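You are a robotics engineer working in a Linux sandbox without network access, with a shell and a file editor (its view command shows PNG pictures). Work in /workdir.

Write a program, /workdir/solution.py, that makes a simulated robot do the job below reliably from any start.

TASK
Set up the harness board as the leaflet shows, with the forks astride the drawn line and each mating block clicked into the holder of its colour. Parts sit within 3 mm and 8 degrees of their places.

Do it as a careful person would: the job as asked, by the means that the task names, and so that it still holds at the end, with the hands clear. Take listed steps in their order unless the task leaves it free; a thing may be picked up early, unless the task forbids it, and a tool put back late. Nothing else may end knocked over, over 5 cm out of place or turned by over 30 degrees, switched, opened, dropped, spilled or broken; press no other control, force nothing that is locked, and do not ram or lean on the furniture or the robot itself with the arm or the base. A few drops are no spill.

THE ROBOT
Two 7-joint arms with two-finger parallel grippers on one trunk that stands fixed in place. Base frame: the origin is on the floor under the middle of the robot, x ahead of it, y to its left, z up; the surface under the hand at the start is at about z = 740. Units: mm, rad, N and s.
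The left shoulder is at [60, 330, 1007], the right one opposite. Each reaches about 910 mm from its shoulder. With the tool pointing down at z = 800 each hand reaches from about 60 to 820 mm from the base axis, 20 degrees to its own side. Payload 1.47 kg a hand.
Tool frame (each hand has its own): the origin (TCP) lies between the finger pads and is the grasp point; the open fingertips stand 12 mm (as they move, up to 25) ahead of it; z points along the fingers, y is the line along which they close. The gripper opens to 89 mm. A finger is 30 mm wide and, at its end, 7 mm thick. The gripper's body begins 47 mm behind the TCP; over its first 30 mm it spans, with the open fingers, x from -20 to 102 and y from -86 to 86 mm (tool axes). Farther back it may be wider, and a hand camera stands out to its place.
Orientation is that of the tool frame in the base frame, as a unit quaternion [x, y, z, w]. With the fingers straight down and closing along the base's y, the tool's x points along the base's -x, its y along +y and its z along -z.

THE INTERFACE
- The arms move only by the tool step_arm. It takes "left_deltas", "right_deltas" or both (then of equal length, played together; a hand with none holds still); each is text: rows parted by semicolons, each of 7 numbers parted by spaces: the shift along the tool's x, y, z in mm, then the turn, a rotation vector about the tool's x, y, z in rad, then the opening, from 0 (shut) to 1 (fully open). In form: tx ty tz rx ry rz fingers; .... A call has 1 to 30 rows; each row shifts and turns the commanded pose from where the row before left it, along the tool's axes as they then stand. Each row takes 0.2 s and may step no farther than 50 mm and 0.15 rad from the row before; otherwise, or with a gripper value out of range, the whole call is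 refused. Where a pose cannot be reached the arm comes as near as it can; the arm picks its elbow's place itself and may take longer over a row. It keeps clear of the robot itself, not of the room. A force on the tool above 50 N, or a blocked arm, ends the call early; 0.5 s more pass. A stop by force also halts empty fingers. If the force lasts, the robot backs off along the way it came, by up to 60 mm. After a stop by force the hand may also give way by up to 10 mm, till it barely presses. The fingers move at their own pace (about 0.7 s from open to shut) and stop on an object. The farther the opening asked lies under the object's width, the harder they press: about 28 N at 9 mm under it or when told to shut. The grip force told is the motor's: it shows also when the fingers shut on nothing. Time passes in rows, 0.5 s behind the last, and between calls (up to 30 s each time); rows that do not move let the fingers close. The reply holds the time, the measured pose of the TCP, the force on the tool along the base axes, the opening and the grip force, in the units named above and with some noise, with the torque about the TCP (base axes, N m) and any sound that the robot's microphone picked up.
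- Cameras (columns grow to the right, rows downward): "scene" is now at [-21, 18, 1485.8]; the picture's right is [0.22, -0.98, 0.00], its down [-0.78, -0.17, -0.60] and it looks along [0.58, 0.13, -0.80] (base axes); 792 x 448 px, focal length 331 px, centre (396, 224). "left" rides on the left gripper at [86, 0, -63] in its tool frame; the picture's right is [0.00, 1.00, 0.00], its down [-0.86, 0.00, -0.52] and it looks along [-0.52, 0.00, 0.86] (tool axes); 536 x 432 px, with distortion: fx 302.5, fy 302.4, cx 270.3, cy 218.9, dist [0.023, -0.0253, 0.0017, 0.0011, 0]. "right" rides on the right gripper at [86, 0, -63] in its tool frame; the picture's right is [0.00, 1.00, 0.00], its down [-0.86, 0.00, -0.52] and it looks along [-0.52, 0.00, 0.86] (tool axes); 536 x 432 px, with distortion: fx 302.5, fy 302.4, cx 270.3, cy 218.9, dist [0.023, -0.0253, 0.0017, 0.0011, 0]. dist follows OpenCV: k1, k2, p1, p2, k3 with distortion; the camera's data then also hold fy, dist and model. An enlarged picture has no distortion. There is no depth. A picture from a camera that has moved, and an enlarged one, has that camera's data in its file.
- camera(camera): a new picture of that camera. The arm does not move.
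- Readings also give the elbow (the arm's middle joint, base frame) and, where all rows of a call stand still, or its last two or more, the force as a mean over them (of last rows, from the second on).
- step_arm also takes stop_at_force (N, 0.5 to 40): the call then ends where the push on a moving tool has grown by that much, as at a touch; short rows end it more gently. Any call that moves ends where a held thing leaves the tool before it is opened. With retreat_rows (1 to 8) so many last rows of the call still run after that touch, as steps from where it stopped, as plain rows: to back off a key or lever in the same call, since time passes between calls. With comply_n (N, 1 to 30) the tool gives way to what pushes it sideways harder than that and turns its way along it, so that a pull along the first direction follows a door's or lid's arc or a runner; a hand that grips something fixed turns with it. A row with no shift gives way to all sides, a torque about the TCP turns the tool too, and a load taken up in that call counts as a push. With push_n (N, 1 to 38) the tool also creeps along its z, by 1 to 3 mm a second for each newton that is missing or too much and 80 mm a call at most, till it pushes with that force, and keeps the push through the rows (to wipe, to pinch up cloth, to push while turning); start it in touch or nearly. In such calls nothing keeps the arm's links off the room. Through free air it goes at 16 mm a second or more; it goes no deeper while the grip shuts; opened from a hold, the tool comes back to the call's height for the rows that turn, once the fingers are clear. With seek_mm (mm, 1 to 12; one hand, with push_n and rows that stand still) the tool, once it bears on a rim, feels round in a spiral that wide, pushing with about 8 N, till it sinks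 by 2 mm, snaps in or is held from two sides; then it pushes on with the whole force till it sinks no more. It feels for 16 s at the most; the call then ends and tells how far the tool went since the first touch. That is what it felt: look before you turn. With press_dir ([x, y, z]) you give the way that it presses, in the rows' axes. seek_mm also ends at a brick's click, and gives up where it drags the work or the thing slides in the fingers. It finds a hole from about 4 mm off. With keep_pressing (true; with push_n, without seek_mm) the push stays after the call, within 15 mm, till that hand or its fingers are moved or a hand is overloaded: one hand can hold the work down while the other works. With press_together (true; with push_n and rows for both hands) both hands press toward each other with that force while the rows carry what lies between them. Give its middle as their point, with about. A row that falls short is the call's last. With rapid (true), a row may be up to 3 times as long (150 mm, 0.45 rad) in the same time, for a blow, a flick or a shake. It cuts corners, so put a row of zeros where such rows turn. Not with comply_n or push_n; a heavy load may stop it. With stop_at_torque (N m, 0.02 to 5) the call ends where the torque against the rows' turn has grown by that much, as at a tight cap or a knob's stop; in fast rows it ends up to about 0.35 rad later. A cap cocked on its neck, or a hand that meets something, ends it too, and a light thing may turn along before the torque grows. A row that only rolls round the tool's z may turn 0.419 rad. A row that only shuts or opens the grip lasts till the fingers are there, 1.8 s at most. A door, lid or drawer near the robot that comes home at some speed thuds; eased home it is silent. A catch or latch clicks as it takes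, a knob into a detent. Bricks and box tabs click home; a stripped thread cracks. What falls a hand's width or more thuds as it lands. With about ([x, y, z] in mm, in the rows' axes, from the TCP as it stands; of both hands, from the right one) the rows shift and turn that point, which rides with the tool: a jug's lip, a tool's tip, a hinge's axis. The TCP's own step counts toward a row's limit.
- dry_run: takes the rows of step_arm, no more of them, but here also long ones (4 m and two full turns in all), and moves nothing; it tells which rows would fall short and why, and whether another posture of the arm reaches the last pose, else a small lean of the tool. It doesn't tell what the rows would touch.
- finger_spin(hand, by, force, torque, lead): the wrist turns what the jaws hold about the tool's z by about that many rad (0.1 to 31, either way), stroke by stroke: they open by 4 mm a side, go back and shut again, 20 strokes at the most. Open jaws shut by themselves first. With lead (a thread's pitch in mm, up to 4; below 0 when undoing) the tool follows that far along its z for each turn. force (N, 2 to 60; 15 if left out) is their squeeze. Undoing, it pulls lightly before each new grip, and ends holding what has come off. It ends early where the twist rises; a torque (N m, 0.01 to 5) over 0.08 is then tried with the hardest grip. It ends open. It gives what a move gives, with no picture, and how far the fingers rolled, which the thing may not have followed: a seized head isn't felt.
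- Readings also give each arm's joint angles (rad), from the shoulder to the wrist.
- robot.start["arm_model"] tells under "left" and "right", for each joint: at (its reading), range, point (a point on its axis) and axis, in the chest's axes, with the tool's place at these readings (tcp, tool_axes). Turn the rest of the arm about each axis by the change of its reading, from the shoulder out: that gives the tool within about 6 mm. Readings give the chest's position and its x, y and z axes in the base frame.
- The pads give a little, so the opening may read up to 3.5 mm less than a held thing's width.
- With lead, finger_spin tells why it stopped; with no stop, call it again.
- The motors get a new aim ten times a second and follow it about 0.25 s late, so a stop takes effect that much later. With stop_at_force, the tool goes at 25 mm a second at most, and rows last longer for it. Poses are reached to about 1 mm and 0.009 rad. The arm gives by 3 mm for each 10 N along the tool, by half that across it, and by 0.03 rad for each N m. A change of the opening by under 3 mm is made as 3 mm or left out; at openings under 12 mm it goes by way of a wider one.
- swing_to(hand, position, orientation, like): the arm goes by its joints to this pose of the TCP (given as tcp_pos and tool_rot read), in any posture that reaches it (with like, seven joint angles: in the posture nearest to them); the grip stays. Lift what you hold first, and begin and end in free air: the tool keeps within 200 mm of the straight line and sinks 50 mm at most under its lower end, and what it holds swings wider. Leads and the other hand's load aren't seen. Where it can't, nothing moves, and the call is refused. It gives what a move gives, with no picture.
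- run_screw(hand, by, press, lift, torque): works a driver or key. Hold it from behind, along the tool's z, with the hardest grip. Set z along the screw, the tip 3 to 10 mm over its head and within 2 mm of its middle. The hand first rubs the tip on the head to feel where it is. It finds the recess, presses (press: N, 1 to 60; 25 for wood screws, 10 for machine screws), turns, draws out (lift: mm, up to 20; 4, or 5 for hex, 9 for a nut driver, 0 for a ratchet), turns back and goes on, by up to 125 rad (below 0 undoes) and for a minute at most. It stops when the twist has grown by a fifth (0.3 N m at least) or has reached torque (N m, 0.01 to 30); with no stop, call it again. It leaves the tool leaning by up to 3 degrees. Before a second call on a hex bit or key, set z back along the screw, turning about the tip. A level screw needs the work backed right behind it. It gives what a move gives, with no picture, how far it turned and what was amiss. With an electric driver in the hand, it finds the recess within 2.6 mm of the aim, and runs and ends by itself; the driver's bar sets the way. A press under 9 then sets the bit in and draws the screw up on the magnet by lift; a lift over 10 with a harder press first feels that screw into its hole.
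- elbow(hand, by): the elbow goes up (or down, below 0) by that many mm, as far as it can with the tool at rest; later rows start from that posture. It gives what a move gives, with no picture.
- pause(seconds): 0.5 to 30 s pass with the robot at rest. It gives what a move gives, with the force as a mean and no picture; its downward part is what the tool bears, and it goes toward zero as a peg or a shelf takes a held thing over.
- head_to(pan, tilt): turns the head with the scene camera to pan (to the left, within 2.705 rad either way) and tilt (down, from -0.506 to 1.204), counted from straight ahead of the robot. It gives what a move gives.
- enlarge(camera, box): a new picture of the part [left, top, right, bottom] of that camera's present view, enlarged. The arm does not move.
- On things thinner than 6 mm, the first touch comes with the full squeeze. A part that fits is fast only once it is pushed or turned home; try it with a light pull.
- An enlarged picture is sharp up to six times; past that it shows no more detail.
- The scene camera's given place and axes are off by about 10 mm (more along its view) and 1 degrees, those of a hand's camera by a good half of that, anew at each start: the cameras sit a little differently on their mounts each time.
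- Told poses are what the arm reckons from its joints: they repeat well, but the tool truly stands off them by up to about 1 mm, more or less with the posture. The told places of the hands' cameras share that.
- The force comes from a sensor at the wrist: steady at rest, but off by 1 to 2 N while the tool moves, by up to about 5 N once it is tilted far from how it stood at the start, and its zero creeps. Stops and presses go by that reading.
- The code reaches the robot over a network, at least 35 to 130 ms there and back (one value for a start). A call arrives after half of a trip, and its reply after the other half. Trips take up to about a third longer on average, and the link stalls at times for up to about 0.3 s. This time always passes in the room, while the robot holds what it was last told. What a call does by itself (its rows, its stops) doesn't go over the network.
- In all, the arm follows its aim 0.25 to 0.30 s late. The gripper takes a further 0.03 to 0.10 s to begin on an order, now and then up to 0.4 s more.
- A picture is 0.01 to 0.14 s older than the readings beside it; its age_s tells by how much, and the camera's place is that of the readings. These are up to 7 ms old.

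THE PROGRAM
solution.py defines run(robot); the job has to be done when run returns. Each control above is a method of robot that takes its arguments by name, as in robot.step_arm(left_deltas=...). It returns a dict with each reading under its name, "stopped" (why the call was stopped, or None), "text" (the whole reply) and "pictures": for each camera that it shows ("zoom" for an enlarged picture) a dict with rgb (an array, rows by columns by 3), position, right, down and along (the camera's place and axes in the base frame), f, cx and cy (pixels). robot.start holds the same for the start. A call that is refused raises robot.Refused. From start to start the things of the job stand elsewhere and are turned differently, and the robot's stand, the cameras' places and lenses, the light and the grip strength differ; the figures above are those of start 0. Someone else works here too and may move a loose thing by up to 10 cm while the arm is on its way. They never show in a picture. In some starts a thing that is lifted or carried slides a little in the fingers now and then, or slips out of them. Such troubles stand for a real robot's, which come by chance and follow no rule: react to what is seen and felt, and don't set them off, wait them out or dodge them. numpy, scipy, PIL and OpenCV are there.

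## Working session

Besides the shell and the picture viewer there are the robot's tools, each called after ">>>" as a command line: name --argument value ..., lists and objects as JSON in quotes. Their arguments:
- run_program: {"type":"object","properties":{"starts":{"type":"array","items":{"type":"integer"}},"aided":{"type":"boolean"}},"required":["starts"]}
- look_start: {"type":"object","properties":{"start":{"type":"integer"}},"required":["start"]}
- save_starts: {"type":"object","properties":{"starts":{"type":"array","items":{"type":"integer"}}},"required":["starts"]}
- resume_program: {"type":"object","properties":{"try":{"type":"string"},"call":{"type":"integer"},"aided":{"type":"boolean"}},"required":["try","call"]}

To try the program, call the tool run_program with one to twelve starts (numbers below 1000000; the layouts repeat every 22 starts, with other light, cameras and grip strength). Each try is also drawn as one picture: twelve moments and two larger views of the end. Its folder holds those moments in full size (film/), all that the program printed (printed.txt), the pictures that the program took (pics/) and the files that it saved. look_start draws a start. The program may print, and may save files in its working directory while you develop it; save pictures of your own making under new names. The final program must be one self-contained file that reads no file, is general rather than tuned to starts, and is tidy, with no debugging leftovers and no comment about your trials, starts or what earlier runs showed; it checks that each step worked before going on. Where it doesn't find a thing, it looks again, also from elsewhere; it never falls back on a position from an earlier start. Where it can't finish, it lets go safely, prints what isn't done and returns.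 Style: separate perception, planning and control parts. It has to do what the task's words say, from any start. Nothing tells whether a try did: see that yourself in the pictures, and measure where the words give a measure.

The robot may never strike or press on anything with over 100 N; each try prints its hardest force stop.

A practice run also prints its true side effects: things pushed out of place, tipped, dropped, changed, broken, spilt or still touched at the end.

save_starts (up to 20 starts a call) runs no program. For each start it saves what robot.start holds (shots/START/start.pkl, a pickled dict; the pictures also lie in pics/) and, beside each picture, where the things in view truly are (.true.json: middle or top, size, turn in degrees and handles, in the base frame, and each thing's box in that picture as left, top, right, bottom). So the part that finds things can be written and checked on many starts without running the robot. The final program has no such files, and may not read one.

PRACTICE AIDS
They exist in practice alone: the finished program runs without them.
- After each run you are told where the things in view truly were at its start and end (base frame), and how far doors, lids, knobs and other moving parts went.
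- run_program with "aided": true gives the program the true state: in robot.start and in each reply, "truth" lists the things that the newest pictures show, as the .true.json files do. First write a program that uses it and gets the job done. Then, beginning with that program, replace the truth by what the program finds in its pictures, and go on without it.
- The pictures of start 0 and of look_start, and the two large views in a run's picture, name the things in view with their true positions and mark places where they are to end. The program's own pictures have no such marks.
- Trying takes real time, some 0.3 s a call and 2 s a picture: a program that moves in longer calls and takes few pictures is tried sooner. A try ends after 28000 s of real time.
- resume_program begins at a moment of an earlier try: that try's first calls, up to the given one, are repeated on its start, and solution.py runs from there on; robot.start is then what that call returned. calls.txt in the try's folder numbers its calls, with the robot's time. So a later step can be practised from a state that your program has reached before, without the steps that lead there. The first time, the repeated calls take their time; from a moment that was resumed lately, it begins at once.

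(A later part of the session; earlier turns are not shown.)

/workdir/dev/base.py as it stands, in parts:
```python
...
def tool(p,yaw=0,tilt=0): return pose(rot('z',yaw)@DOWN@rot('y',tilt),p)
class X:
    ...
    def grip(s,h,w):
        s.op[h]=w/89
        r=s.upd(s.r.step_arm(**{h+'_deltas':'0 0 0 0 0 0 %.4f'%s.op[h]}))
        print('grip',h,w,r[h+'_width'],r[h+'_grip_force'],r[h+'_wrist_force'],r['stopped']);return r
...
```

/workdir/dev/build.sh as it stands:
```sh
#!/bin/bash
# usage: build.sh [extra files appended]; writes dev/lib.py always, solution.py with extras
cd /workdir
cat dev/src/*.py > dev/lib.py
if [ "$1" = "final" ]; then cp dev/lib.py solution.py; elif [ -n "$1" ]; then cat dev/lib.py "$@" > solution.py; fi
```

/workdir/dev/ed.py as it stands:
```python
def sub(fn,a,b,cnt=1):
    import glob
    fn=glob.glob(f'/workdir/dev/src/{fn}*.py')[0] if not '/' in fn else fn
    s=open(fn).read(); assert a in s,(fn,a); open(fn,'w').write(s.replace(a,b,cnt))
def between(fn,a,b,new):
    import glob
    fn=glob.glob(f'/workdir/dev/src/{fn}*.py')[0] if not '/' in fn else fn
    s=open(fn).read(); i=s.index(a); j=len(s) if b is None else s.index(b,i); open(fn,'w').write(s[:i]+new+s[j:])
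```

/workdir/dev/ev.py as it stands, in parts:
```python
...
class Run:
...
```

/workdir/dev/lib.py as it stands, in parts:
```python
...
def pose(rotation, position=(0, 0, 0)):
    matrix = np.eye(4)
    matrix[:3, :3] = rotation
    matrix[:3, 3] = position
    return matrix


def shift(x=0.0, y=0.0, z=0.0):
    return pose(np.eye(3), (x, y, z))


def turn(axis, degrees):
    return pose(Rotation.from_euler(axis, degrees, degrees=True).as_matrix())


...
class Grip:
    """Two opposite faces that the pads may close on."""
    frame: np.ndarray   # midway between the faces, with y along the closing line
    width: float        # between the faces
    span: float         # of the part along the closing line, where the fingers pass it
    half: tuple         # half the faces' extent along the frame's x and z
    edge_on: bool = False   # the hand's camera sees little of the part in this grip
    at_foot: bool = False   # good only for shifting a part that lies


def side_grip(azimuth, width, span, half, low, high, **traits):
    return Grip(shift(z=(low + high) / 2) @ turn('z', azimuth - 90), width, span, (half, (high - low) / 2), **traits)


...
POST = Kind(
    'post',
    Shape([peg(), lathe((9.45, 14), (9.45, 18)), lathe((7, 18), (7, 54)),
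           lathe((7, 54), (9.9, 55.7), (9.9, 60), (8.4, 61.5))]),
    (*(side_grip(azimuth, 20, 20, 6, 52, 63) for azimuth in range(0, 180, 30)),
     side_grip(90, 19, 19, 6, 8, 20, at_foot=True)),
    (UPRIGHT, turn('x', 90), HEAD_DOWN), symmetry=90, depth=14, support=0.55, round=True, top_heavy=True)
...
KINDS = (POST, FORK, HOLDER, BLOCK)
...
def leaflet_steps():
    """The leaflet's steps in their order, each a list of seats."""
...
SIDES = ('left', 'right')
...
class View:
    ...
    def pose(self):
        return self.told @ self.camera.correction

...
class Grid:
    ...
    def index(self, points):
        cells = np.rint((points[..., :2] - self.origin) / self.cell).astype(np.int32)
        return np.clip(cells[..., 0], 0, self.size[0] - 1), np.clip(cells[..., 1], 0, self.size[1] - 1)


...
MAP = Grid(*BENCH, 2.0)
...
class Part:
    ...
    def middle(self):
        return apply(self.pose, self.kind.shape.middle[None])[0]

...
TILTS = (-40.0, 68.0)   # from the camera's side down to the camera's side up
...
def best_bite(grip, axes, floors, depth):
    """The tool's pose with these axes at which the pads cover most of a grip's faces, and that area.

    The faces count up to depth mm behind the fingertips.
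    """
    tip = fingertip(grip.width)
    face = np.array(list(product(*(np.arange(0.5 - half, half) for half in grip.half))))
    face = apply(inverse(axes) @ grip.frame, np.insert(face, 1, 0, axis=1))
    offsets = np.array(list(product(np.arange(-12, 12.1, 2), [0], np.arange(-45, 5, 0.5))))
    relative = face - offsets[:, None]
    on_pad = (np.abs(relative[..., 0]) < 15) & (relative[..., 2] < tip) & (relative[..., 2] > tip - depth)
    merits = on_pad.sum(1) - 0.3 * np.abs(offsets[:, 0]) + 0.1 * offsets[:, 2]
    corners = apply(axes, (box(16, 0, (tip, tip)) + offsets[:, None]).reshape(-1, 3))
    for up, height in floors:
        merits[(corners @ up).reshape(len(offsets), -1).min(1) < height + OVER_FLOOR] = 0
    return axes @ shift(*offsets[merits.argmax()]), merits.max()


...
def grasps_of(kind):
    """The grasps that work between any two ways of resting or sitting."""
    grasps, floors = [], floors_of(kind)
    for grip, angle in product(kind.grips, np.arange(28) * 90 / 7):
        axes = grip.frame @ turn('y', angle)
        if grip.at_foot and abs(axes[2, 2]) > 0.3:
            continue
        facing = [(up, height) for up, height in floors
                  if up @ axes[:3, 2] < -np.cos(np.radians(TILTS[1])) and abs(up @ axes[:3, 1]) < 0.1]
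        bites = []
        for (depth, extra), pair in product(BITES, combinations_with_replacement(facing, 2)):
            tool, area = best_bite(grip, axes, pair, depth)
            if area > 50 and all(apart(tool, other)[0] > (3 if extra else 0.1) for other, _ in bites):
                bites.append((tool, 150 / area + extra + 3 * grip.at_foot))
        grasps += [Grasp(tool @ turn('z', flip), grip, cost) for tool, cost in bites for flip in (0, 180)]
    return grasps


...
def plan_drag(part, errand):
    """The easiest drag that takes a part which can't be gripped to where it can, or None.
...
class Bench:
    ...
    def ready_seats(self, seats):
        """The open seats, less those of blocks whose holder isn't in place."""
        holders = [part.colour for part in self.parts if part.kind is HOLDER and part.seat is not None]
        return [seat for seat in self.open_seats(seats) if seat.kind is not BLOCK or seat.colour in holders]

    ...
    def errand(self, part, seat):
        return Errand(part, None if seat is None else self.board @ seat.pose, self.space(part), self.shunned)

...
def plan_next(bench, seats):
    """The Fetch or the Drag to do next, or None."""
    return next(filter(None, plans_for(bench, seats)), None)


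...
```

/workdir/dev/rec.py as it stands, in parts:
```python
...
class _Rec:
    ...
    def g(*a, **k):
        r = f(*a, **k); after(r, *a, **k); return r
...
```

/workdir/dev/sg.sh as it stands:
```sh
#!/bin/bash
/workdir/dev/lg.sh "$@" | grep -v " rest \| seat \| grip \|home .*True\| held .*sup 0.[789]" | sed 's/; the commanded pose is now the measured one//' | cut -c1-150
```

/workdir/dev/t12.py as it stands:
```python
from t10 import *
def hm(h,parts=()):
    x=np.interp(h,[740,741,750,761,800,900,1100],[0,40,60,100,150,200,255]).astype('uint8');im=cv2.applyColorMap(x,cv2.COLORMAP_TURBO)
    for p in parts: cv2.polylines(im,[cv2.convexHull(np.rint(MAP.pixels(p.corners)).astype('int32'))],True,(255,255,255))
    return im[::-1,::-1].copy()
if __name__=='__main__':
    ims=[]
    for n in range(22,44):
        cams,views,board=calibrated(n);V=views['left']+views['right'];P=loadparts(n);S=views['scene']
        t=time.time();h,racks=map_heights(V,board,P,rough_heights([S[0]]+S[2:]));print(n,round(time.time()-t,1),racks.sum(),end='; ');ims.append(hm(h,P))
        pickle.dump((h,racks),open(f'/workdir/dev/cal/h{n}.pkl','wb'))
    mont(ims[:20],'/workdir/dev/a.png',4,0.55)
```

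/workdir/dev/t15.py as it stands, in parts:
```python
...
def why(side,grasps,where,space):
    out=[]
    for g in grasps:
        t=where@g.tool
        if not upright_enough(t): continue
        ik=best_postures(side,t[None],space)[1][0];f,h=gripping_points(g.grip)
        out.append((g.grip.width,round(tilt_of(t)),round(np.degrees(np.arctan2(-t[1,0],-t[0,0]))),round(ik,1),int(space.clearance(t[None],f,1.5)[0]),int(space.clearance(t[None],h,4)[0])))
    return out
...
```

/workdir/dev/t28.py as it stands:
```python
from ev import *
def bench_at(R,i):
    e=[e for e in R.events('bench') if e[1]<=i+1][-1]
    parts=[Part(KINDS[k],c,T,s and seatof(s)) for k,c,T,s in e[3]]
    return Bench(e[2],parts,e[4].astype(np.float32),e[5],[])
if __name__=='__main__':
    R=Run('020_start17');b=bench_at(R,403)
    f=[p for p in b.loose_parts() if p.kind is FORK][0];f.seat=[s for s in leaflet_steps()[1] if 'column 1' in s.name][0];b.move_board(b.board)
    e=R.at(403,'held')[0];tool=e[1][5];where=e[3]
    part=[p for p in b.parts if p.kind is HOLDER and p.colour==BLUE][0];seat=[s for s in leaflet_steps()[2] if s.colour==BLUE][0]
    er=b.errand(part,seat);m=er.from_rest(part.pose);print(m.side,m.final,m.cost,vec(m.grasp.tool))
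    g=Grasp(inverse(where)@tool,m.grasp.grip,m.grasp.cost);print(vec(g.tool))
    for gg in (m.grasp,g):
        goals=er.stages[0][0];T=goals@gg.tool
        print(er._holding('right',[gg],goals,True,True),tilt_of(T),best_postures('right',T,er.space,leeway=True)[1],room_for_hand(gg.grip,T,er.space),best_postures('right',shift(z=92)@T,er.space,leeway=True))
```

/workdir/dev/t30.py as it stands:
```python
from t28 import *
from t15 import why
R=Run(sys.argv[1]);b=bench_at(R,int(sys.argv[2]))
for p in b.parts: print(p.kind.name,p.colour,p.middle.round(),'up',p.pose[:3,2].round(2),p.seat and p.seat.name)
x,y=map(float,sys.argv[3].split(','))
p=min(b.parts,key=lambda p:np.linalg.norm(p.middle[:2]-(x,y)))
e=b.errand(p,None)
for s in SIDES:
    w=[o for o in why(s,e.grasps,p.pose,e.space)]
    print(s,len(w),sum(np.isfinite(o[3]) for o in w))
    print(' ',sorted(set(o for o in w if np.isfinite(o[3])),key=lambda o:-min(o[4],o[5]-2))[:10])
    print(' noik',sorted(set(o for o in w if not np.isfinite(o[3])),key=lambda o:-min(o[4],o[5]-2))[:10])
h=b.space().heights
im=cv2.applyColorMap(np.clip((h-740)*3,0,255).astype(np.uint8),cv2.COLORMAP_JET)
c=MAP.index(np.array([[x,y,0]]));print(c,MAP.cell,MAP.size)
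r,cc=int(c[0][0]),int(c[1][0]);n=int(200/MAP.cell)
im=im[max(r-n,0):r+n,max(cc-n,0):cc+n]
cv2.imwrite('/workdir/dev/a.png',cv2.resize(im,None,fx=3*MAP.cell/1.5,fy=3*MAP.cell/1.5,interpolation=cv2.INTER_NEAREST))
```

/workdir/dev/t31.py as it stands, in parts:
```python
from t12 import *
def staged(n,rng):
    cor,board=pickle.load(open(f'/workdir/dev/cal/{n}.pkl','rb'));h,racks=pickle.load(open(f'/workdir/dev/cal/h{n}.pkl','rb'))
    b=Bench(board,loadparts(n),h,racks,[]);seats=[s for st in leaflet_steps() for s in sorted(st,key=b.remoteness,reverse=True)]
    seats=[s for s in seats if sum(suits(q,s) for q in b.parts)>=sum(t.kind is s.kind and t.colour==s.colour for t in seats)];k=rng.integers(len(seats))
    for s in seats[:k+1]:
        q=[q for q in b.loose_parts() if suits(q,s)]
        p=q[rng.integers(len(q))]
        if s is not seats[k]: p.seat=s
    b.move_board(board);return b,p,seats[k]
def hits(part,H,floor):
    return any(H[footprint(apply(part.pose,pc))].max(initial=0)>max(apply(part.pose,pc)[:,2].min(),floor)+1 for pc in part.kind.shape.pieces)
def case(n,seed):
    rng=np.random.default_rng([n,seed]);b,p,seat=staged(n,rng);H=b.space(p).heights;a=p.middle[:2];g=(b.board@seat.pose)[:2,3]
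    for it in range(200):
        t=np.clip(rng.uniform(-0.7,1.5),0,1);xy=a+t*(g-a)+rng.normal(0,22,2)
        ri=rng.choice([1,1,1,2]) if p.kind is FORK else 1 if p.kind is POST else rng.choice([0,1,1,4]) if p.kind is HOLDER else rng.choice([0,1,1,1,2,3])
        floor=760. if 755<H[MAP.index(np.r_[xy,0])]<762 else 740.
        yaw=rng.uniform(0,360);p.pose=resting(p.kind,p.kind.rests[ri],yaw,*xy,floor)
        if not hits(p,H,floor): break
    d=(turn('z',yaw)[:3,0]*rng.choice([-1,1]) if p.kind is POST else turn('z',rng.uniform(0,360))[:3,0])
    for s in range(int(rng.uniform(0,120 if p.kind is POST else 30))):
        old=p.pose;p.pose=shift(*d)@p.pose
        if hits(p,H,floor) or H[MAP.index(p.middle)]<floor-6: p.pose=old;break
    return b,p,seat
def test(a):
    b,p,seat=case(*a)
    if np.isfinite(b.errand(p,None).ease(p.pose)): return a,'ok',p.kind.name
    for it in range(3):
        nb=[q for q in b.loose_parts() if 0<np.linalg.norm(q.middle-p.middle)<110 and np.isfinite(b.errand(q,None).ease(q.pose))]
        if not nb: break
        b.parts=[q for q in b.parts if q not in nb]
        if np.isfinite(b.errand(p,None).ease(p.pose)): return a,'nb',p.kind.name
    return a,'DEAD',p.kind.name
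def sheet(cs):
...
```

>>> run_program --starts '[66,67,68,69,70,71,72,73,74,75]' --aided true

```text
start 66: the program ran to its end; ended at 994 s after 580 calls; force stops 0; side effects: none; picture: runs/028_start66/film.png
truly, at the start (base frame, mm): harness board middle [524.0, 71.0, 750.0], turned 169.0 degrees; wire fork middle [714.0, 413.0, 771.0], turned 70.0 degrees; wire fork middle [461.0, 428.0, 771.0], turned 162.0 degrees; wire fork middle [636.0, 433.0, 771.0], turned 2.0 degrees; wire fork middle [332.0, 281.0, 771.0], turned 0.0 degrees; wire fork middle [771.0, 409.0, 771.0], turned 12.0 degrees; corner post middle [441.0, 281.0, 770.0], turned -82.0 degrees; corner post middle [890.0, 388.0, 770.0], turned 47.0 degrees; corner post middle [746.0, 234.0, 770.0], turned -166.0 degrees; corner post middle [508.0, 266.0, 770.0], turned -112.0 degrees; green holder middle [458.0, -100.0, 755.0], turned 141.0 degrees; red holder middle [846.0, -183.0, 755.0], turned -164.0 degrees; blue holder middle [782.0, -173.0, 755.0], turned 98.0 degrees; green mating block middle [626.0, -302.0, 749.0], turned -32.0 degrees; red mating block middle [557.0, -250.0, 749.0], turned 56.0 degrees; blue mating block middle [738.0, -289.0, 749.0], turned -126.0 degrees
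truly, at the end (base frame, mm): harness board middle [524.0, 71.0, 750.0], turned 169.0 degrees; wire fork middle [492.0, 118.0, 777.0], turned -11.0 degrees; wire fork middle [603.0, 55.0, 777.0], turned -101.0 degrees; wire fork middle [524.0, 71.0, 777.0], turned 79.0 degrees; wire fork middle [556.0, 24.0, 777.0], turned 169.0 degrees; wire fork middle [438.0, 46.0, 777.0], turned 79.0 degrees; corner post middle [548.0, -15.0, 776.0], turned 170.0 degrees; corner post middle [485.0, 78.0, 776.0], turned 170.0 degrees; corner post middle [563.0, 63.0, 776.0], turned 79.0 degrees; corner post middle [627.0, -31.0, 776.0], turned 79.0 degrees; green holder middle [480.0, 161.0, 761.0], turned -11.0 degrees; red holder middle [645.0, 67.0, 761.0], turned 79.0 degrees; blue holder middle [395.0, 35.0, 761.0], turned 79.0 degrees; green mating block middle [480.0, 161.0, 780.0], turned 169.0 degrees; red mating block middle [645.0, 67.0, 780.0], turned 79.0 degrees; blue mating block middle [395.0, 35.0, 780.0], turned 79.0 degrees
Setback: the place of the red block at column 0, row 2.5 is not in sight.
The board is set up.
calls 581 real 1196 in robot 969

start 67: the program ran to its end; ended at 987 s after 566 calls; force stops 0; side effects: none; picture: runs/028_start67/film.png
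truly, at the start (base frame, mm): harness board middle [525.0, -101.0, 750.0], turned 1.0 degrees; wire fork middle [516.0, 62.0, 747.0], turned -26.0 degrees; wire fork middle [440.0, 174.0, 771.0], turned 96.0 degrees; wire fork middle [731.0, 58.0, 771.0], turned 175.0 degrees; wire fork middle [424.0, 79.0, 771.0], turned 15.0 degrees; wire fork middle [518.0, 305.0, 771.0], turned 85.0 degrees; corner post middle [275.0, 51.0, 770.0], turned 124.0 degrees; corner post middle [771.0, 187.0, 770.0], turned 145.0 degrees; corner post middle [641.0, 259.0, 770.0], turned 23.0 degrees; corner post middle [377.0, 37.0, 770.0], turned -117.0 degrees; green holder middle [798.0, -403.0, 755.0], turned 29.0 degrees; red holder middle [562.0, -506.0, 755.0], turned 141.0 degrees; blue holder middle [421.0, -277.0, 755.0], turned -65.0 degrees; green mating block middle [432.0, -357.0, 749.0], turned 0.0 degrees; red mating block middle [673.0, -358.0, 749.0], turned 175.0 degrees; blue mating block middle [547.0, -424.0, 749.0], turned 27.0 degrees
truly, at the end (base frame, mm): harness board middle [525.0, -101.0, 750.0], turned 1.0 degrees; wire fork middle [445.0, -103.0, 777.0], turned 91.0 degrees; wire fork middle [566.0, -140.0, 777.0], turned 2.0 degrees; wire fork middle [484.0, -63.0, 777.0], turned -178.0 degrees; wire fork middle [604.0, -59.0, 777.0], turned 92.0 degrees; wire fork middle [525.0, -102.0, 777.0], turned 91.0 degrees; corner post middle [484.0, -22.0, 776.0], turned -89.0 degrees; corner post middle [404.0, -24.0, 776.0], turned 2.0 degrees; corner post middle [566.0, -100.0, 776.0], turned -88.0 degrees; corner post middle [485.0, -102.0, 776.0], turned -176.0 degrees; green holder middle [588.0, -180.0, 761.0], turned -179.0 degrees; red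 holder middle [406.0, -124.0, 761.0], turned 91.0 degrees; blue holder middle [644.0, -38.0, 761.0], turned 91.0 degrees; green mating block middle [588.0, -180.0, 780.0], turned -179.0 degrees; red mating block middle [406.0, -124.0, 780.0], turned 92.0 degrees; blue mating block middle [644.0, -38.0, 780.0], turned 91.0 degrees
The board is set up.
calls 567 real 1141 in robot 903

start 68: the program ran to its end; ended at 782 s after 449 calls; force stops 0; side effects: none; picture: runs/028_start68/film.png
truly, at the start (base frame, mm): harness board middle [604.0, 75.0, 750.0], turned -92.0 degrees; wire fork middle [373.0, 393.0, 771.0], turned -3.0 degrees; wire fork middle [438.0, 100.0, 771.0], turned 101.0 degrees; wire fork middle [738.0, 332.0, 771.0], turned 168.0 degrees; wire fork middle [356.0, 214.0, 771.0], turned -30.0 degrees; wire fork middle [692.0, 269.0, 771.0], turned 62.0 degrees; corner post middle [636.0, 417.0, 770.0], turned 102.0 degrees; corner post middle [744.0, 229.0, 770.0], turned -25.0 degrees; corner post middle [448.0, 175.0, 770.0], turned 137.0 degrees; corner post middle [520.0, 455.0, 770.0], turned -120.0 degrees; green holder middle [765.0, -187.0, 758.0], turned -43.0 degrees; red holder middle [425.0, -47.0, 755.0], turned -114.0 degrees; blue holder middle [372.0, 59.0, 755.0], turned -18.0 degrees; green mating block middle [304.0, -56.0, 749.0], turned 129.0 degrees; red mating block middle [431.0, -122.0, 749.0], turned 39.0 degrees; blue mating block middle [690.0, -276.0, 749.0], turned -100.0 degrees
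truly, at the end (base frame, mm): harness board middle [604.0, 75.0, 750.0], turned -92.0 degrees; wire fork middle [606.0, 155.0, 777.0], turned -2.0 degrees; wire fork middle [641.0, -6.0, 777.0], turned 178.0 degrees; wire fork middle [563.0, 36.0, 777.0], turned 89.0 degrees; wire fork middle [603.0, 75.0, 777.0], turned -2.0 degrees; wire fork middle [645.0, 114.0, 777.0], turned -92.0 degrees; corner post middle [685.0, 113.0, 776.0], turned -92.0 degrees; corner post middle [605.0, 115.0, 776.0], turned -2.0 degrees; corner post middle [603.0, 35.0, 776.0], turned -90.0 degrees; corner post middle [687.0, 193.0, 776.0], turned -92.0 degrees; green holder middle [522.0, 17.0, 761.0], turned 88.0 degrees; red holder middle [587.0, 196.0, 761.0], turned 178.0 degrees; blue holder middle [660.0, -46.0, 761.0], turned 178.0 degrees; green mating block middle [522.0, 17.0, 780.0], turned 88.0 degrees; red mating block middle [587.0, 196.0, 780.0], turned -2.0 degrees; blue mating block middle [660.0, -46.0, 780.0], turned 178.0 degrees
The board is set up.
calls 450 real 954 in robot 730

start 69: the program ran to its end; ended at 1391 s after 785 calls; force stops 0; side effects: none; picture: runs/028_start69/film.png
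truly, at the start (base frame, mm): harness board middle [587.0, -60.0, 750.0], turned -90.0 degrees; wire fork middle [412.0, 32.0, 771.0], turned -5.0 degrees; wire fork middle [309.0, -55.0, 771.0], turned 127.0 degrees; wire fork middle [417.0, -76.0, 771.0], turned -176.0 degrees; wire fork middle [730.0, -98.0, 771.0], turned 103.0 degrees; wire fork middle [673.0, 283.0, 771.0], turned -89.0 degrees; corner post middle [354.0, 171.0, 770.0], turned -116.0 degrees; corner post middle [611.0, 246.0, 770.0], turned 40.0 degrees; corner post middle [513.0, 270.0, 770.0], turned -76.0 degrees; corner post middle [743.0, 54.0, 770.0], turned -158.0 degrees; green holder middle [784.0, -335.0, 755.0], turned -67.0 degrees; red holder middle [516.0, -385.0, 753.0], turned -176.0 degrees; blue holder middle [362.0, -360.0, 753.0], turned 128.0 degrees; green mating block middle [727.0, -168.0, 749.0], turned 28.0 degrees; red mating block middle [598.0, -408.0, 749.0], turned 33.0 degrees; blue mating block middle [401.0, -132.0, 749.0], turned -48.0 degrees
truly, at the end (base frame, mm): harness board middle [587.0, -60.0, 750.0], turned -90.0 degrees; wire fork middle [587.0, 20.0, 777.0], turned 0.0 degrees; wire fork middle [587.0, -60.0, 777.0], turned 180.0 degrees; wire fork middle [627.0, -140.0, 777.0], turned -180.0 degrees; wire fork middle [547.0, -100.0, 777.0], turned 90.0 degrees; wire fork middle [627.0, -20.0, 777.0], turned -90.0 degrees; corner post middle [587.0, -100.0, 776.0], turned 0.0 degrees; corner post middle [667.0, 60.0, 776.0], turned -91.0 degrees; corner post middle [667.0, -20.0, 776.0], turned 3.0 degrees; corner post middle [587.0, -20.0, 776.0], turned 178.0 degrees; green holder middle [507.0, -120.0, 761.0], turned -90.0 degrees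; red holder middle [567.0, 60.0, 761.0], turned 0.0 degrees; blue holder middle [648.0, -180.0, 761.0], turned 0.0 degrees; green mating block middle [507.0, -120.0, 780.0], turned 90.0 degrees; red mating block middle [567.0, 60.0, 780.0], turned 0.0 degrees; blue mating block middle [648.0, -180.0, 780.0], turned -180.0 degrees
Setback: the right hand met something.
Setback: the right hand met something.
Setback: the right arm was stopped on its way.
The board is set up.
calls 786 real 1475 in robot 1185

start 70: the program ran to its end; ended at 898 s after 529 calls; force stops 0; side effects: none; picture: runs/028_start70/film.png
truly, at the start (base frame, mm): harness board middle [488.0, 67.0, 750.0], turned -1.0 degrees; wire fork middle [557.0, 205.0, 771.0], turned -131.0 degrees; wire fork middle [376.0, 248.0, 771.0], turned -87.0 degrees; wire fork middle [688.0, 378.0, 771.0], turned -178.0 degrees; wire fork middle [720.0, 210.0, 771.0], turned 10.0 degrees; wire fork middle [729.0, 325.0, 771.0], turned -177.0 degrees; corner post middle [508.0, 387.0, 770.0], turned -64.0 degrees; corner post middle [814.0, 314.0, 770.0], turned -164.0 degrees; corner post middle [636.0, 365.0, 770.0], turned -48.0 degrees; corner post middle [439.0, 264.0, 770.0], turned 46.0 degrees; green holder middle [434.0, -223.0, 755.0], turned -95.0 degrees; red holder middle [457.0, -91.0, 755.0], turned 123.0 degrees; blue holder middle [556.0, -315.0, 755.0], turned 110.0 degrees; green mating block middle [704.0, -314.0, 749.0], turned -119.0 degrees; red mating block middle [711.0, -84.0, 749.0], turned -134.0 degrees; blue mating block middle [641.0, -280.0, 749.0], turned -177.0 degrees
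truly, at the end (base frame, mm): harness board middle [488.0, 67.0, 750.0], turned -1.0 degrees; wire fork middle [528.0, 25.0, 777.0], turned -1.0 degrees; wire fork middle [569.0, 105.0, 777.0], turned 89.0 degrees; wire fork middle [489.0, 67.0, 777.0], turned 89.0 degrees; wire fork middle [408.0, 69.0, 777.0], turned 89.0 degrees; wire fork middle [449.0, 107.0, 777.0], turned -1.0 degrees; corner post middle [529.0, 66.0, 776.0], turned 85.0 degrees; corner post middle [370.0, 149.0, 776.0], turned -1.0 degrees; corner post middle [451.0, 147.0, 776.0], turned -93.0 degrees; corner post middle [449.0, 67.0, 776.0], turned -1.0 degrees; green holder middle [547.0, -15.0, 761.0], turned -1.0 degrees; red holder middle [368.0, 49.0, 761.0], turned 88.0 degrees; blue holder middle [610.0, 124.0, 761.0], turned 89.0 degrees; green mating block middle [547.0, -15.0, 780.0], turned 179.0 degrees; red mating block middle [368.0, 49.0, 780.0], turned 88.0 degrees; blue mating block middle [610.0, 124.0, 780.0], turned -91.0 degrees
The board is set up.
calls 530 real 1066 in robot 819

start 71: the program ran to its end; ended at 893 s after 546 calls; force stops 0; side effects: none; picture: runs/028_start71/film.png
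truly, at the start (base frame, mm): harness board middle [579.0, 117.0, 750.0], turned -91.0 degrees; wire fork middle [498.0, 454.0, 771.0], turned 104.0 degrees; wire fork middle [379.0, 336.0, 771.0], turned 32.0 degrees; wire fork middle [741.0, 344.0, 771.0], turned 153.0 degrees; wire fork middle [435.0, 295.0, 771.0], turned -62.0 degrees; wire fork middle [372.0, 64.0, 771.0], turned -25.0 degrees; corner post middle [646.0, 426.0, 770.0], turned -62.0 degrees; corner post middle [424.0, 188.0, 770.0], turned 86.0 degrees; corner post middle [404.0, 440.0, 770.0], turned -34.0 degrees; corner post middle [724.0, 132.0, 770.0], turned -43.0 degrees; green holder middle [482.0, -336.0, 755.0], turned -94.0 degrees; red holder middle [692.0, -297.0, 755.0], turned -127.0 degrees; blue holder middle [799.0, -175.0, 755.0], turned -2.0 degrees; green mating block middle [720.0, 43.0, 749.0], turned -150.0 degrees; red mating block middle [304.0, 27.0, 749.0], turned -131.0 degrees; blue mating block middle [686.0, -224.0, 749.0], turned -43.0 degrees
truly, at the end (base frame, mm): harness board middle [579.0, 117.0, 750.0], turned -91.0 degrees; wire fork middle [620.0, 156.0, 777.0], turned -91.0 degrees; wire fork middle [581.0, 197.0, 777.0], turned -2.0 degrees; wire fork middle [538.0, 78.0, 777.0], turned -91.0 degrees; wire fork middle [579.0, 117.0, 777.0], turned -1.0 degrees; wire fork middle [617.0, 36.0, 777.0], turned -1.0 degrees; corner post middle [660.0, 155.0, 776.0], turned 0.0 degrees; corner post middle [662.0, 235.0, 776.0], turned -91.0 degrees; corner post middle [578.0, 77.0, 776.0], turned -90.0 degrees; corner post middle [580.0, 157.0, 776.0], turned -92.0 degrees; green holder middle [497.0, 59.0, 761.0], turned -91.0 degrees; red holder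 middle [562.0, 237.0, 761.0], turned -1.0 degrees; blue holder middle [636.0, -4.0, 761.0], turned 179.0 degrees; green mating block middle [497.0, 59.0, 780.0], turned 89.0 degrees; red mating block middle [562.0, 237.0, 780.0], turned -1.0 degrees; blue mating block middle [636.0, -4.0, 780.0], turned 179.0 degrees
Setback: the left hand was stopped as it rose.
The board is set up.
calls 547 real 1047 in robot 807

start 72: the program ran to its end; ended at 1001 s after 579 calls; force stops 0; side effects: none; picture: runs/028_start72/film.png
truly, at the start (base frame, mm): harness board middle [687.0, 90.0, 750.0], turned -90.0 degrees; wire fork middle [822.0, 264.0, 771.0], turned 16.0 degrees; wire fork middle [624.0, 432.0, 771.0], turned 54.0 degrees; wire fork middle [769.0, 416.0, 771.0], turned -144.0 degrees; wire fork middle [427.0, 226.0, 771.0], turned -132.0 degrees; wire fork middle [722.0, 434.0, 771.0], turned 73.0 degrees; corner post middle [540.0, 261.0, 770.0], turned -125.0 degrees; corner post middle [493.0, 148.0, 770.0], turned 136.0 degrees; corner post middle [842.0, 320.0, 770.0], turned 54.0 degrees; corner post middle [493.0, 311.0, 770.0], turned -107.0 degrees; green holder middle [451.0, 34.0, 755.0], turned 81.0 degrees; red holder middle [487.0, -169.0, 755.0], turned 83.0 degrees; blue holder middle [591.0, -245.0, 755.0], turned -142.0 degrees; green mating block middle [833.0, 47.0, 749.0], turned -119.0 degrees; red mating block middle [832.0, -259.0, 749.0], turned 106.0 degrees; blue mating block middle [503.0, -27.0, 749.0], turned 25.0 degrees
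truly, at the end (base frame, mm): harness board middle [687.0, 90.0, 750.0], turned -90.0 degrees; wire fork middle [687.0, 170.0, 777.0], turned 0.0 degrees; wire fork middle [727.0, 130.0, 777.0], turned 89.0 degrees; wire fork middle [647.0, 50.0, 777.0], turned -90.0 degrees; wire fork middle [727.0, 10.0, 777.0], turned 0.0 degrees; wire fork middle [687.0, 90.0, 777.0], turned 180.0 degrees; corner post middle [687.0, 50.0, 776.0], turned -90.0 degrees; corner post middle [767.0, 130.0, 776.0], turned -90.0 degrees; corner post middle [687.0, 130.0, 776.0], turned -1.0 degrees; corner post middle [767.0, 210.0, 776.0], turned 88.0 degrees; green holder middle [607.0, 30.0, 761.0], turned 90.0 degrees; red holder middle [667.0, 210.0, 761.0], turned 0.0 degrees; blue holder middle [747.0, -30.0, 761.0], turned 0.0 degrees; green mating block middle [607.0, 30.0, 780.0], turned 90.0 degrees; red mating block middle [667.0, 210.0, 780.0], turned 0.0 degrees; blue mating block middle [747.0, -30.0, 780.0], turned -179.0 degrees
The board is set up.
calls 580 real 1178 in robot 920

start 73: the program ran to its end; ended at 1147 s after 677 calls; force stops 0; side effects: none; picture: runs/028_start73/film.png
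truly, at the start (base frame, mm): harness board middle [509.0, 74.0, 750.0], turned 1.0 degrees; wire fork middle [517.0, 231.0, 771.0], turned 14.0 degrees; wire fork middle [404.0, 343.0, 771.0], turned -159.0 degrees; wire fork middle [578.0, 448.0, 771.0], turned -105.0 degrees; wire fork middle [621.0, 407.0, 771.0], turned 138.0 degrees; wire fork middle [688.0, 214.0, 771.0], turned -43.0 degrees; corner post middle [744.0, 79.0, 770.0], turned 136.0 degrees; corner post middle [392.0, 240.0, 770.0], turned 111.0 degrees; corner post middle [378.0, 295.0, 770.0], turned 141.0 degrees; corner post middle [743.0, 194.0, 770.0], turned -165.0 degrees; green holder middle [411.0, -81.0, 755.0], turned 5.0 degrees; red holder middle [539.0, -345.0, 755.0], turned -46.0 degrees; blue holder middle [640.0, -220.0, 755.0], turned 27.0 degrees; green mating block middle [607.0, -300.0, 749.0], turned -59.0 degrees; red mating block middle [744.0, 21.0, 749.0], turned -135.0 degrees; blue mating block middle [319.0, -29.0, 749.0], turned 54.0 degrees
truly, at the end (base frame, mm): harness board middle [509.0, 74.0, 750.0], turned 1.0 degrees; wire fork middle [588.0, 116.0, 777.0], turned 91.0 degrees; wire fork middle [429.0, 72.0, 777.0], turned 91.0 degrees; wire fork middle [509.0, 74.0, 777.0], turned 91.0 degrees; wire fork middle [468.0, 113.0, 777.0], turned 0.0 degrees; wire fork middle [550.0, 35.0, 777.0], turned 1.0 degrees; corner post middle [469.0, 74.0, 776.0], turned -88.0 degrees; corner post middle [549.0, 75.0, 776.0], turned -88.0 degrees; corner post middle [387.0, 152.0, 776.0], turned -90.0 degrees; corner post middle [467.0, 153.0, 776.0], turned 2.0 degrees; green holder middle [571.0, -4.0, 761.0], turned -179.0 degrees; red holder middle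 [390.0, 52.0, 761.0], turned -89.0 degrees; blue holder middle [628.0, 137.0, 761.0], turned -89.0 degrees; green mating block middle [571.0, -4.0, 780.0], turned -179.0 degrees; red mating block middle [390.0, 52.0, 780.0], turned 91.0 degrees; blue mating block middle [628.0, 137.0, 780.0], turned 91.0 degrees
Setback: the fingers missed a holder.
Setback: the right arm was stopped on its way.
The board is set up.
calls 678 real 1261 in robot 994

start 74: the program ran to its end; ended at 911 s after 525 calls; force stops 0; side effects: none; picture: runs/028_start74/film.png
truly, at the start (base frame, mm): harness board middle [587.0, -60.0, 750.0], turned -90.0 degrees; wire fork middle [750.0, 91.0, 771.0], turned -14.0 degrees; wire fork middle [413.0, 189.0, 771.0], turned -32.0 degrees; wire fork middle [735.0, 225.0, 771.0], turned 68.0 degrees; wire fork middle [583.0, 335.0, 752.0], turned -92.0 degrees; wire fork middle [750.0, 48.0, 771.0], turned -78.0 degrees; corner post middle [562.0, 277.0, 750.0], turned 61.0 degrees; corner post middle [433.0, 8.0, 770.0], turned -96.0 degrees; corner post middle [374.0, 40.0, 770.0], turned 139.0 degrees; corner post middle [402.0, 230.0, 770.0], turned 178.0 degrees; green holder middle [535.0, -396.0, 755.0], turned -167.0 degrees; red holder middle [730.0, -82.0, 755.0], turned -127.0 degrees; blue holder middle [404.0, -108.0, 755.0], turned -131.0 degrees; green mating block middle [774.0, -330.0, 749.0], turned -148.0 degrees; red mating block middle [746.0, -178.0, 749.0], turned 12.0 degrees; blue mating block middle [428.0, -419.0, 749.0], turned 125.0 degrees
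truly, at the end (base frame, mm): harness board middle [587.0, -60.0, 750.0], turned -90.0 degrees; wire fork middle [587.0, -60.0, 777.0], turned 0.0 degrees; wire fork middle [627.0, -20.0, 777.0], turned -90.0 degrees; wire fork middle [587.0, 20.0, 777.0], turned 0.0 degrees; wire fork middle [547.0, -100.0, 777.0], turned 90.0 degrees; wire fork middle [627.0, -140.0, 777.0], turned 180.0 degrees; corner post middle [587.0, -100.0, 776.0], turned 179.0 degrees; corner post middle [667.0, -20.0, 776.0], turned 0.0 degrees; corner post middle [667.0, 60.0, 776.0], turned -179.0 degrees; corner post middle [587.0, -20.0, 776.0], turned 89.0 degrees; green holder middle [507.0, -120.0, 761.0], turned 90.0 degrees; red holder middle [567.0, 60.0, 761.0], turned 0.0 degrees; blue holder middle [647.0, -180.0, 761.0], turned 0.0 degrees; green mating block middle [507.0, -120.0, 780.0], turned 91.0 degrees; red mating block middle [567.0, 60.0, 780.0], turned 0.0 degrees; blue mating block middle [647.0, -180.0, 780.0], turned -179.0 degrees
The board is set up.
calls 526 real 1054 in robot 822

start 75: the program ran to its end; ended at 1283 s after 741 calls; force stops 0; side effects: none; picture: runs/028_start75/film.png
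truly, at the start (base frame, mm): harness board middle [593.0, 7.0, 750.0], turned -89.0 degrees; wire fork middle [408.0, 145.0, 771.0], turned 159.0 degrees; wire fork middle [659.0, 344.0, 771.0], turned -74.0 degrees; wire fork middle [357.0, 113.0, 771.0], turned 150.0 degrees; wire fork middle [411.0, 24.0, 771.0], turned -63.0 degrees; wire fork middle [559.0, 327.0, 771.0], turned 48.0 degrees; corner post middle [439.0, -79.0, 770.0], turned 100.0 degrees; corner post middle [790.0, 242.0, 770.0], turned -89.0 degrees; corner post middle [714.0, 325.0, 770.0], turned -96.0 degrees; corner post middle [734.0, 91.0, 770.0], turned 10.0 degrees; green holder middle [411.0, -198.0, 755.0], turned 167.0 degrees; red holder middle [544.0, -354.0, 755.0], turned 102.0 degrees; blue holder middle [617.0, -369.0, 755.0], turned -9.0 degrees; green mating block middle [770.0, -340.0, 749.0], turned -125.0 degrees; red mating block middle [734.0, 6.0, 749.0], turned 80.0 degrees; blue mating block middle [446.0, -134.0, 749.0], turned -114.0 degrees
truly, at the end (base frame, mm): harness board middle [594.0, 7.0, 750.0], turned -89.0 degrees; wire fork middle [592.0, 87.0, 777.0], turned 1.0 degrees; wire fork middle [593.0, 7.0, 777.0], turned 1.0 degrees; wire fork middle [555.0, -34.0, 777.0], turned 91.0 degrees; wire fork middle [636.0, -72.0, 777.0], turned -178.0 degrees; wire fork middle [632.0, 48.0, 777.0], turned -89.0 degrees; corner post middle [672.0, 49.0, 776.0], turned 1.0 degrees; corner post middle [707.0, 7.0, 750.0], turned 175.0 degrees; corner post middle [670.0, 128.0, 776.0], turned 91.0 degrees; corner post middle [595.0, -33.0, 776.0], turned -91.0 degrees; green holder middle [515.0, -55.0, 761.0], turned -89.0 degrees; red holder middle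 [571.0, 126.0, 761.0], turned -179.0 degrees; blue holder middle [657.0, -111.0, 761.0], turned -178.0 degrees; green mating block middle [515.0, -55.0, 780.0], turned -89.0 degrees; red mating block middle [571.0, 126.0, 780.0], turned 1.0 degrees; blue mating block middle [657.0, -111.0, 780.0], turned -178.0 degrees
Setback: the left arm was stopped on its way.
Setback: no post can be taken.
Setback: no post can be taken.
Setback: no post can be taken.
Not done: post at column 2, row 2.
calls 742 real 1407 in robot 1055
```

```bash
cd /workdir/dev; export OMP_NUM_THREADS=1 OPENBLAS_NUM_THREADS=1; python - <<'E'
from ed import *
sub('10',"""    at_foot: bool = False   # good only for shifting a part that lies
""","""    makeshift: bool = False     # good only for shifting a part that lies with the frame's x upright
    aside: float = 0.0      # how far the pads are to stand off the faces' middle
""")
sub('10',"""     side_grip(90, 19, 19, 6, 8, 20, at_foot=True)),""","""     side_grip(90, 19, 19, 6, 8, 20, makeshift=True),
     *(Grip(shift(z=30.75) @ turn('x', 90), 61.5, 61.5, (4, 4), makeshift=True, aside=aside) for aside in (-10, 10))),""")
sub('10',"at_foot=True","makeshift=True")
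sub('44',"0.3 * np.abs(offsets[:, 0])","0.3 * np.abs(offsets[:, 0] - grip.aside)")
sub('44',"""        if grip.at_foot and abs(axes[2, 2]) > 0.3:
            continue
        facing = [(up, height) for up, height in floors
                  if up @ axes[:3, 2] < -np.cos(np.radians(TILTS[1])) and abs(up @ axes[:3, 1]) < 0.1]
""","""        facing = [(up, height) for up, height in floors
                  if up @ axes[:3, 2] < -np.cos(np.radians(TILTS[1])) and abs(up @ axes[:3, 1]) < 0.1]
        if grip.makeshift:
            facing = [(up, height) for up, height in facing
                      if up @ axes[:3, 2] < -0.75 and abs(up @ grip.frame[:3, 0]) > 0.9]
""")
sub('44',"3 * grip.at_foot","3 * grip.makeshift")
sub('/workdir/dev/t31.py',"""        if hits(p,H,floor) or H[MAP.index(p.middle)]<floor-6: p.pose=old;break
""","""        if hits(p,H,floor) or H[MAP.index(p.middle)]<floor-6:
            moved=p.pose;p.pose=old
            if p.kind is POST and seed%2:
                for a in (2.5,-2.5):
                    p.pose=old;m=p.middle;p.pose=shift(*m)@turn('z',a)@shift(*-m)@moved
                    if not hits(p,H,floor) and H[MAP.index(p.middle)]>floor-6: d=turn('z',a)[:3,:3]@d;break
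                else: p.pose=old;break
                continue
            break
""")
sub('/workdir/dev/t31.py',"""    return a,'DEAD',p.kind.name""","""    return a,'DEAD' if plan_drag(p,b.errand(p,None)) is None else 'drag',p.kind.name""")
sub('/workdir/dev/t31.py',"k=rng.integers(len(seats))","k=rng.integers(4 if ONLY else len(seats))")
sub('/workdir/dev/t31.py',"def staged","import os;ONLY=os.environ.get('ONLY')\ndef staged")
E
./build.sh; python - <<'E'
from lib import *
for k in KINDS: print(k.name,len(grasps_of(k)),Counter((g.grip.width,g.grip.makeshift) for g in grasps_of(k)))
E
time ONLY=1 python t31.py 20
```

```text
post 744 Counter({(20, False): 660, (61.5, True): 56, (19, True): 28})
fork 360 Counter({(12, False): 156, (26, False): 148, (16, True): 56})
holder 446 Counter({(56, False): 282, (26, False): 164})
block 524 Counter({(18, False): 212, (28, False): 168, (30, False): 144})
Counter({('post', 'ok'): 405, ('post', 'nb'): 15, ('post', 'drag'): 14, ('post', 'DEAD'): 6})
real	2m7.608s
user	4m8.758s
sys	0m0.432s
```

View /workdir/dev/a.png

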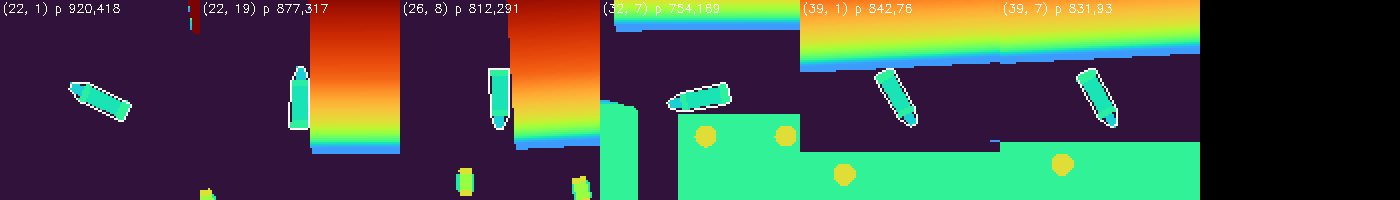

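```bash
cd /workdir/dev; export OMP_NUM_THREADS=1 OPENBLAS_NUM_THREADS=1; ./sg.sh 028_start75 | head -14; python t30.py 028_start75 210 707,7 | grep -A1 "^left\|^right" | sed 's/np.float64//g' | cut -c1-400; python - <<'E'
from t31 import *
from t15 import why
b,p,s=case(32,7)
import t31;t31.ONLY='1'
b,p,s=case(32,7);e=b.errand(p,None);print(p.middle)
for s in SIDES:
    w=why(s,e.grasps,p.pose,e.space);print(sorted(set((*o[:3],float(o[3]),*o[4:]) for o in w),key=lambda o:-min(o[4],o[5]-2))[:12])
E
```

```text
[62] SURVEY [592.8 7.3 760. 0. 0. -88.6] 15 parts, 15 loose
[62] PLAN post [439.1 -78.2 770.7] post 2,0 left w 20 tilt -0>0 final cost 1.3
[81] PUSH post w 20 tilt -0 short -0.1 False
[84] PLAN post [713.4 323.8 770.7] post 0,0 left w 20 tilt -0>0 final cost 1.4
[102] PUSH post w 20 tilt -0 short 0.3 False
[105] PLAN post [733.7 91.5 770.8] post 4,2 left w 20 tilt -13>-13 final cost 1.6
[123] PUSH post w 20 tilt -13 short -0.3 False
[126] PLAN post [788.2 241.1 770.8] post 2,2 left w 20 tilt -13>-13 final cost 2.3
[138] reply stopped (left hand): the held thing left the tool; the commanded pose is now the measured []
[138] SETBACK the left arm was stopped on its way
[202] SURVEY [592.7 7.1 760. 0. 0. -88.6] 15 parts, 12 loose
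[202] PLAN block [734.3 6.5 748.9] None left w 28 tilt 26>26 [314.9 -120. 748.9] cost 2.1
[223] feel 3 left 4.0
[225] PLAN none
left 76 44
  [(20, 39, 85, (0.2), 0, 5), (20, -13, -95, (0.5), 0, 18), (19, -13, -95, (1.1), 0, 5), (20, 26, 85, (0.2), 0, 6), (20, 26, 85, (0.2), 0, 9), (20, 0, -95, (1.3), 0, 29), (20, -26, -95, (0.2), 0, 9), (20, -26, -95, (0.2), 0, 6), (20, 0, 85, (1.4), 0, 29), (20, 13, 85, (0.5), 0, 7)]
--
right 76 28
  [(19, 39, -95, (0.1), 0, 31), (20, 13, -95, (1.6), 0, 31), (19, -13, 85, (0.4), 0, 35), (19, 26, -95, (0.1), 0, 32), (19, 13, -95, (0.4), 0, 35), (20, -26, 85, (0.3), 0, 29), (20, -13, 85, (1.6), 0, 31), (20, 51, -95, (0.2), 0, 23), (20, 39, -95, (0.2), 0, 27), (19, -26, 85, (0.1), 0, 32)]
[753.9  168.61 749.9 ]
[(61.5, 0, 11, inf, 9, 5), (61.5, 13, 11, inf, 1, 33), (19, 13, 101, 0.2, 0, 41), (19, 39, -79, inf, 0, 7), (19, 26, 101, 0.1, 0, 38), (19, 0, 101, 0.8, 0, 37), (20, -13, -79, 0.7, 0, 3), (61.5, 13, 11, inf, 0, 39), (20, 0, 101, inf, 0, 29), (19, -39, 101, inf, 0, 5), (19, 39, 101, 0.1, 0, 41), (19, -13, 101, inf, 0, 11)]
[(61.5, 0, 11, inf, 9, 5), (61.5, 13, 11, inf, 1, 33), (19, -26, -79, inf, 0, 20), (19, 0, -79, inf, 0, 37), (20, -13, -79, inf, 0, 3), (19, 39, -79, inf, 0, 7), (19, 26, 101, inf, 0, 38), (61.5, 13, 11, inf, 0, 39), (20, 0, 101, inf, 0, 29), (19, -39, 101, inf, 0, 5), (19, -13, 101, inf, 0, 11), (20, 13, -79, inf, 0, 9)]
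```

```bash
cd /workdir/dev; export OMP_NUM_THREADS=1 OPENBLAS_NUM_THREADS=1; cat > t38.py <<'E'
from t28 import *
from t15 import why
R=Run('028_start75');b=bench_at(R,300);p=min(b.parts,key=lambda p:np.linalg.norm(p.middle[:2]-(707,7)));print(p.middle,p.pose[:3,2])
e=b.errand(p,None)
for s in SIDES:
    w=why(s,e.grasps,p.pose,e.space);print(sorted(set((*o[:3],float(o[3]),*o[4:]) for o in w if o[0]>60),key=lambda o:-min(o[4],o[5]-2)))
print(plan_next(b,b.ready_seats(leaflet_steps()[0])))
for g in grasps_of(POST):
    if g.grip.width>60 and g.tool[0,2]<0 and g.tool[2,1]>0: print(g.grip.aside,g.tool[:3,3].round(1),g.tool[:3,2].round(2),round(g.cost,1))
E
python t38.py | cut -c1-700
```

```text
[706.33   7.44 749.73] [0.09 1.   0.  ]
[(61.5, 26, -5, inf, 0, 13), (61.5, 13, -5, inf, 0, 33), (61.5, 13, -5, inf, 0, 39), (61.5, 0, -5, inf, 0, 3), (61.5, 13, 175, 0.1, 0, 1), (61.5, 0, -5, 1.5, 0, 0), (61.5, -26, 175, inf, 0, 0), (61.5, -13, 175, inf, 0, 0), (61.5, -13, -5, 0.1, 0, 0), (61.5, 26, 174, 0.0, 0, 0), (61.5, -39, -6, 0.2, 0, 0), (61.5, -39, 175, inf, 0, 0), (61.5, -26, -6, 0.0, 0, 0), (61.5, 13, 175, 0.0, 0, 0), (61.5, -13, -5, 0.0, 0, 0), (61.5, 39, 174, 0.2, 0, 0), (61.5, 0, 175, inf, 0, 0), (61.5, 39, -5, inf, 0, 0), (61.5, 0, 175, 1.4, 0, 0)]
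[(61.5, 0, -5, inf, 0, 3), (61.5, 26, -5, inf, 0, 13), (61.5, 13, -5, inf, 0, 33), (61.5, 13, -5, inf, 0, 39), (61.5, 13, 175, 0.2, 0, 1), (61.5, 26, 174, 0.0, 0, 0), (61.5, -13, 175, inf, 0, 0), (61.5, -39, -6, 0.2, 0, 0), (61.5, -39, 175, inf, 0, 0), (61.5, 0, -5, inf, 0, 0), (61.5, -13, -5, 0.2, 0, 0), (61.5, 39, 174, 0.2, 0, 0), (61.5, 13, 175, 0.1, 0, 0), (61.5, -26, -6, 0.0, 0, 0), (61.5, -26, 175, inf, 0, 0), (61.5, 0, 175, inf, 0, 0), (61.5, -13, -5, 0.1, 0, 0), (61.5, 39, -5, inf, 0, 0)]
Drag(cost=np.float64(11.399127166578735), side='left', tool=array([[  0.94,  -0.  ,   0.34, 711.58],
       [ -0.  ,  -1.  ,  -0.  ,  12.67],
       [  0.34,   0.  ,  -0.94, 787.58],
       [  0.  ,   0.  ,   0.  ,   1.  ]]), way=array([ 7.86, 82.63,  0.  ]))
-10 [19.5 -2.8 30.8] [-0.78  0.62 -0.  ] 5.5
-10 [19.2  1.9 30.8] [-0.9   0.43 -0.  ] 5.4
-10 [17.3  6.3 30.8] [-0.97  0.22 -0.  ] 5.4
-10 [14.  10.  30.7] [-1.  0. -0.] 5.4
-10 [17.  -0.2 30.8] [-0.97 -0.22  0.  ] 5.6
-10 [19.2 -1.9 30.8] [-0.9  -0.43  0.  ] 5.7
-10 [19.5  2.8 30.8] [-0.78 -0.62  0.  ] 5.8
10 [19.5 -2.8 30.8] [-0.78  0.62 -0.  ] 5.8
10 [19.2  1.9 30.8] [-0.9   0.43 -0.  ] 5.7
10 [17.   0.2 30.8] [-0.97  0.22 -0.  ] 5.6
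10 [ 14.  -10.   30.8] [-1.  0. -0.] 5.4
10 [17.3 -6.3 30.8] [-0.97 -0.22  0.  ] 5.4
10 [19.2 -1.9 30.8] [-0.9  -0.43  0.  ] 5.4
10 [19.5  2.8 30.8] [-0.78 -0.62  0.  ] 5.5
```

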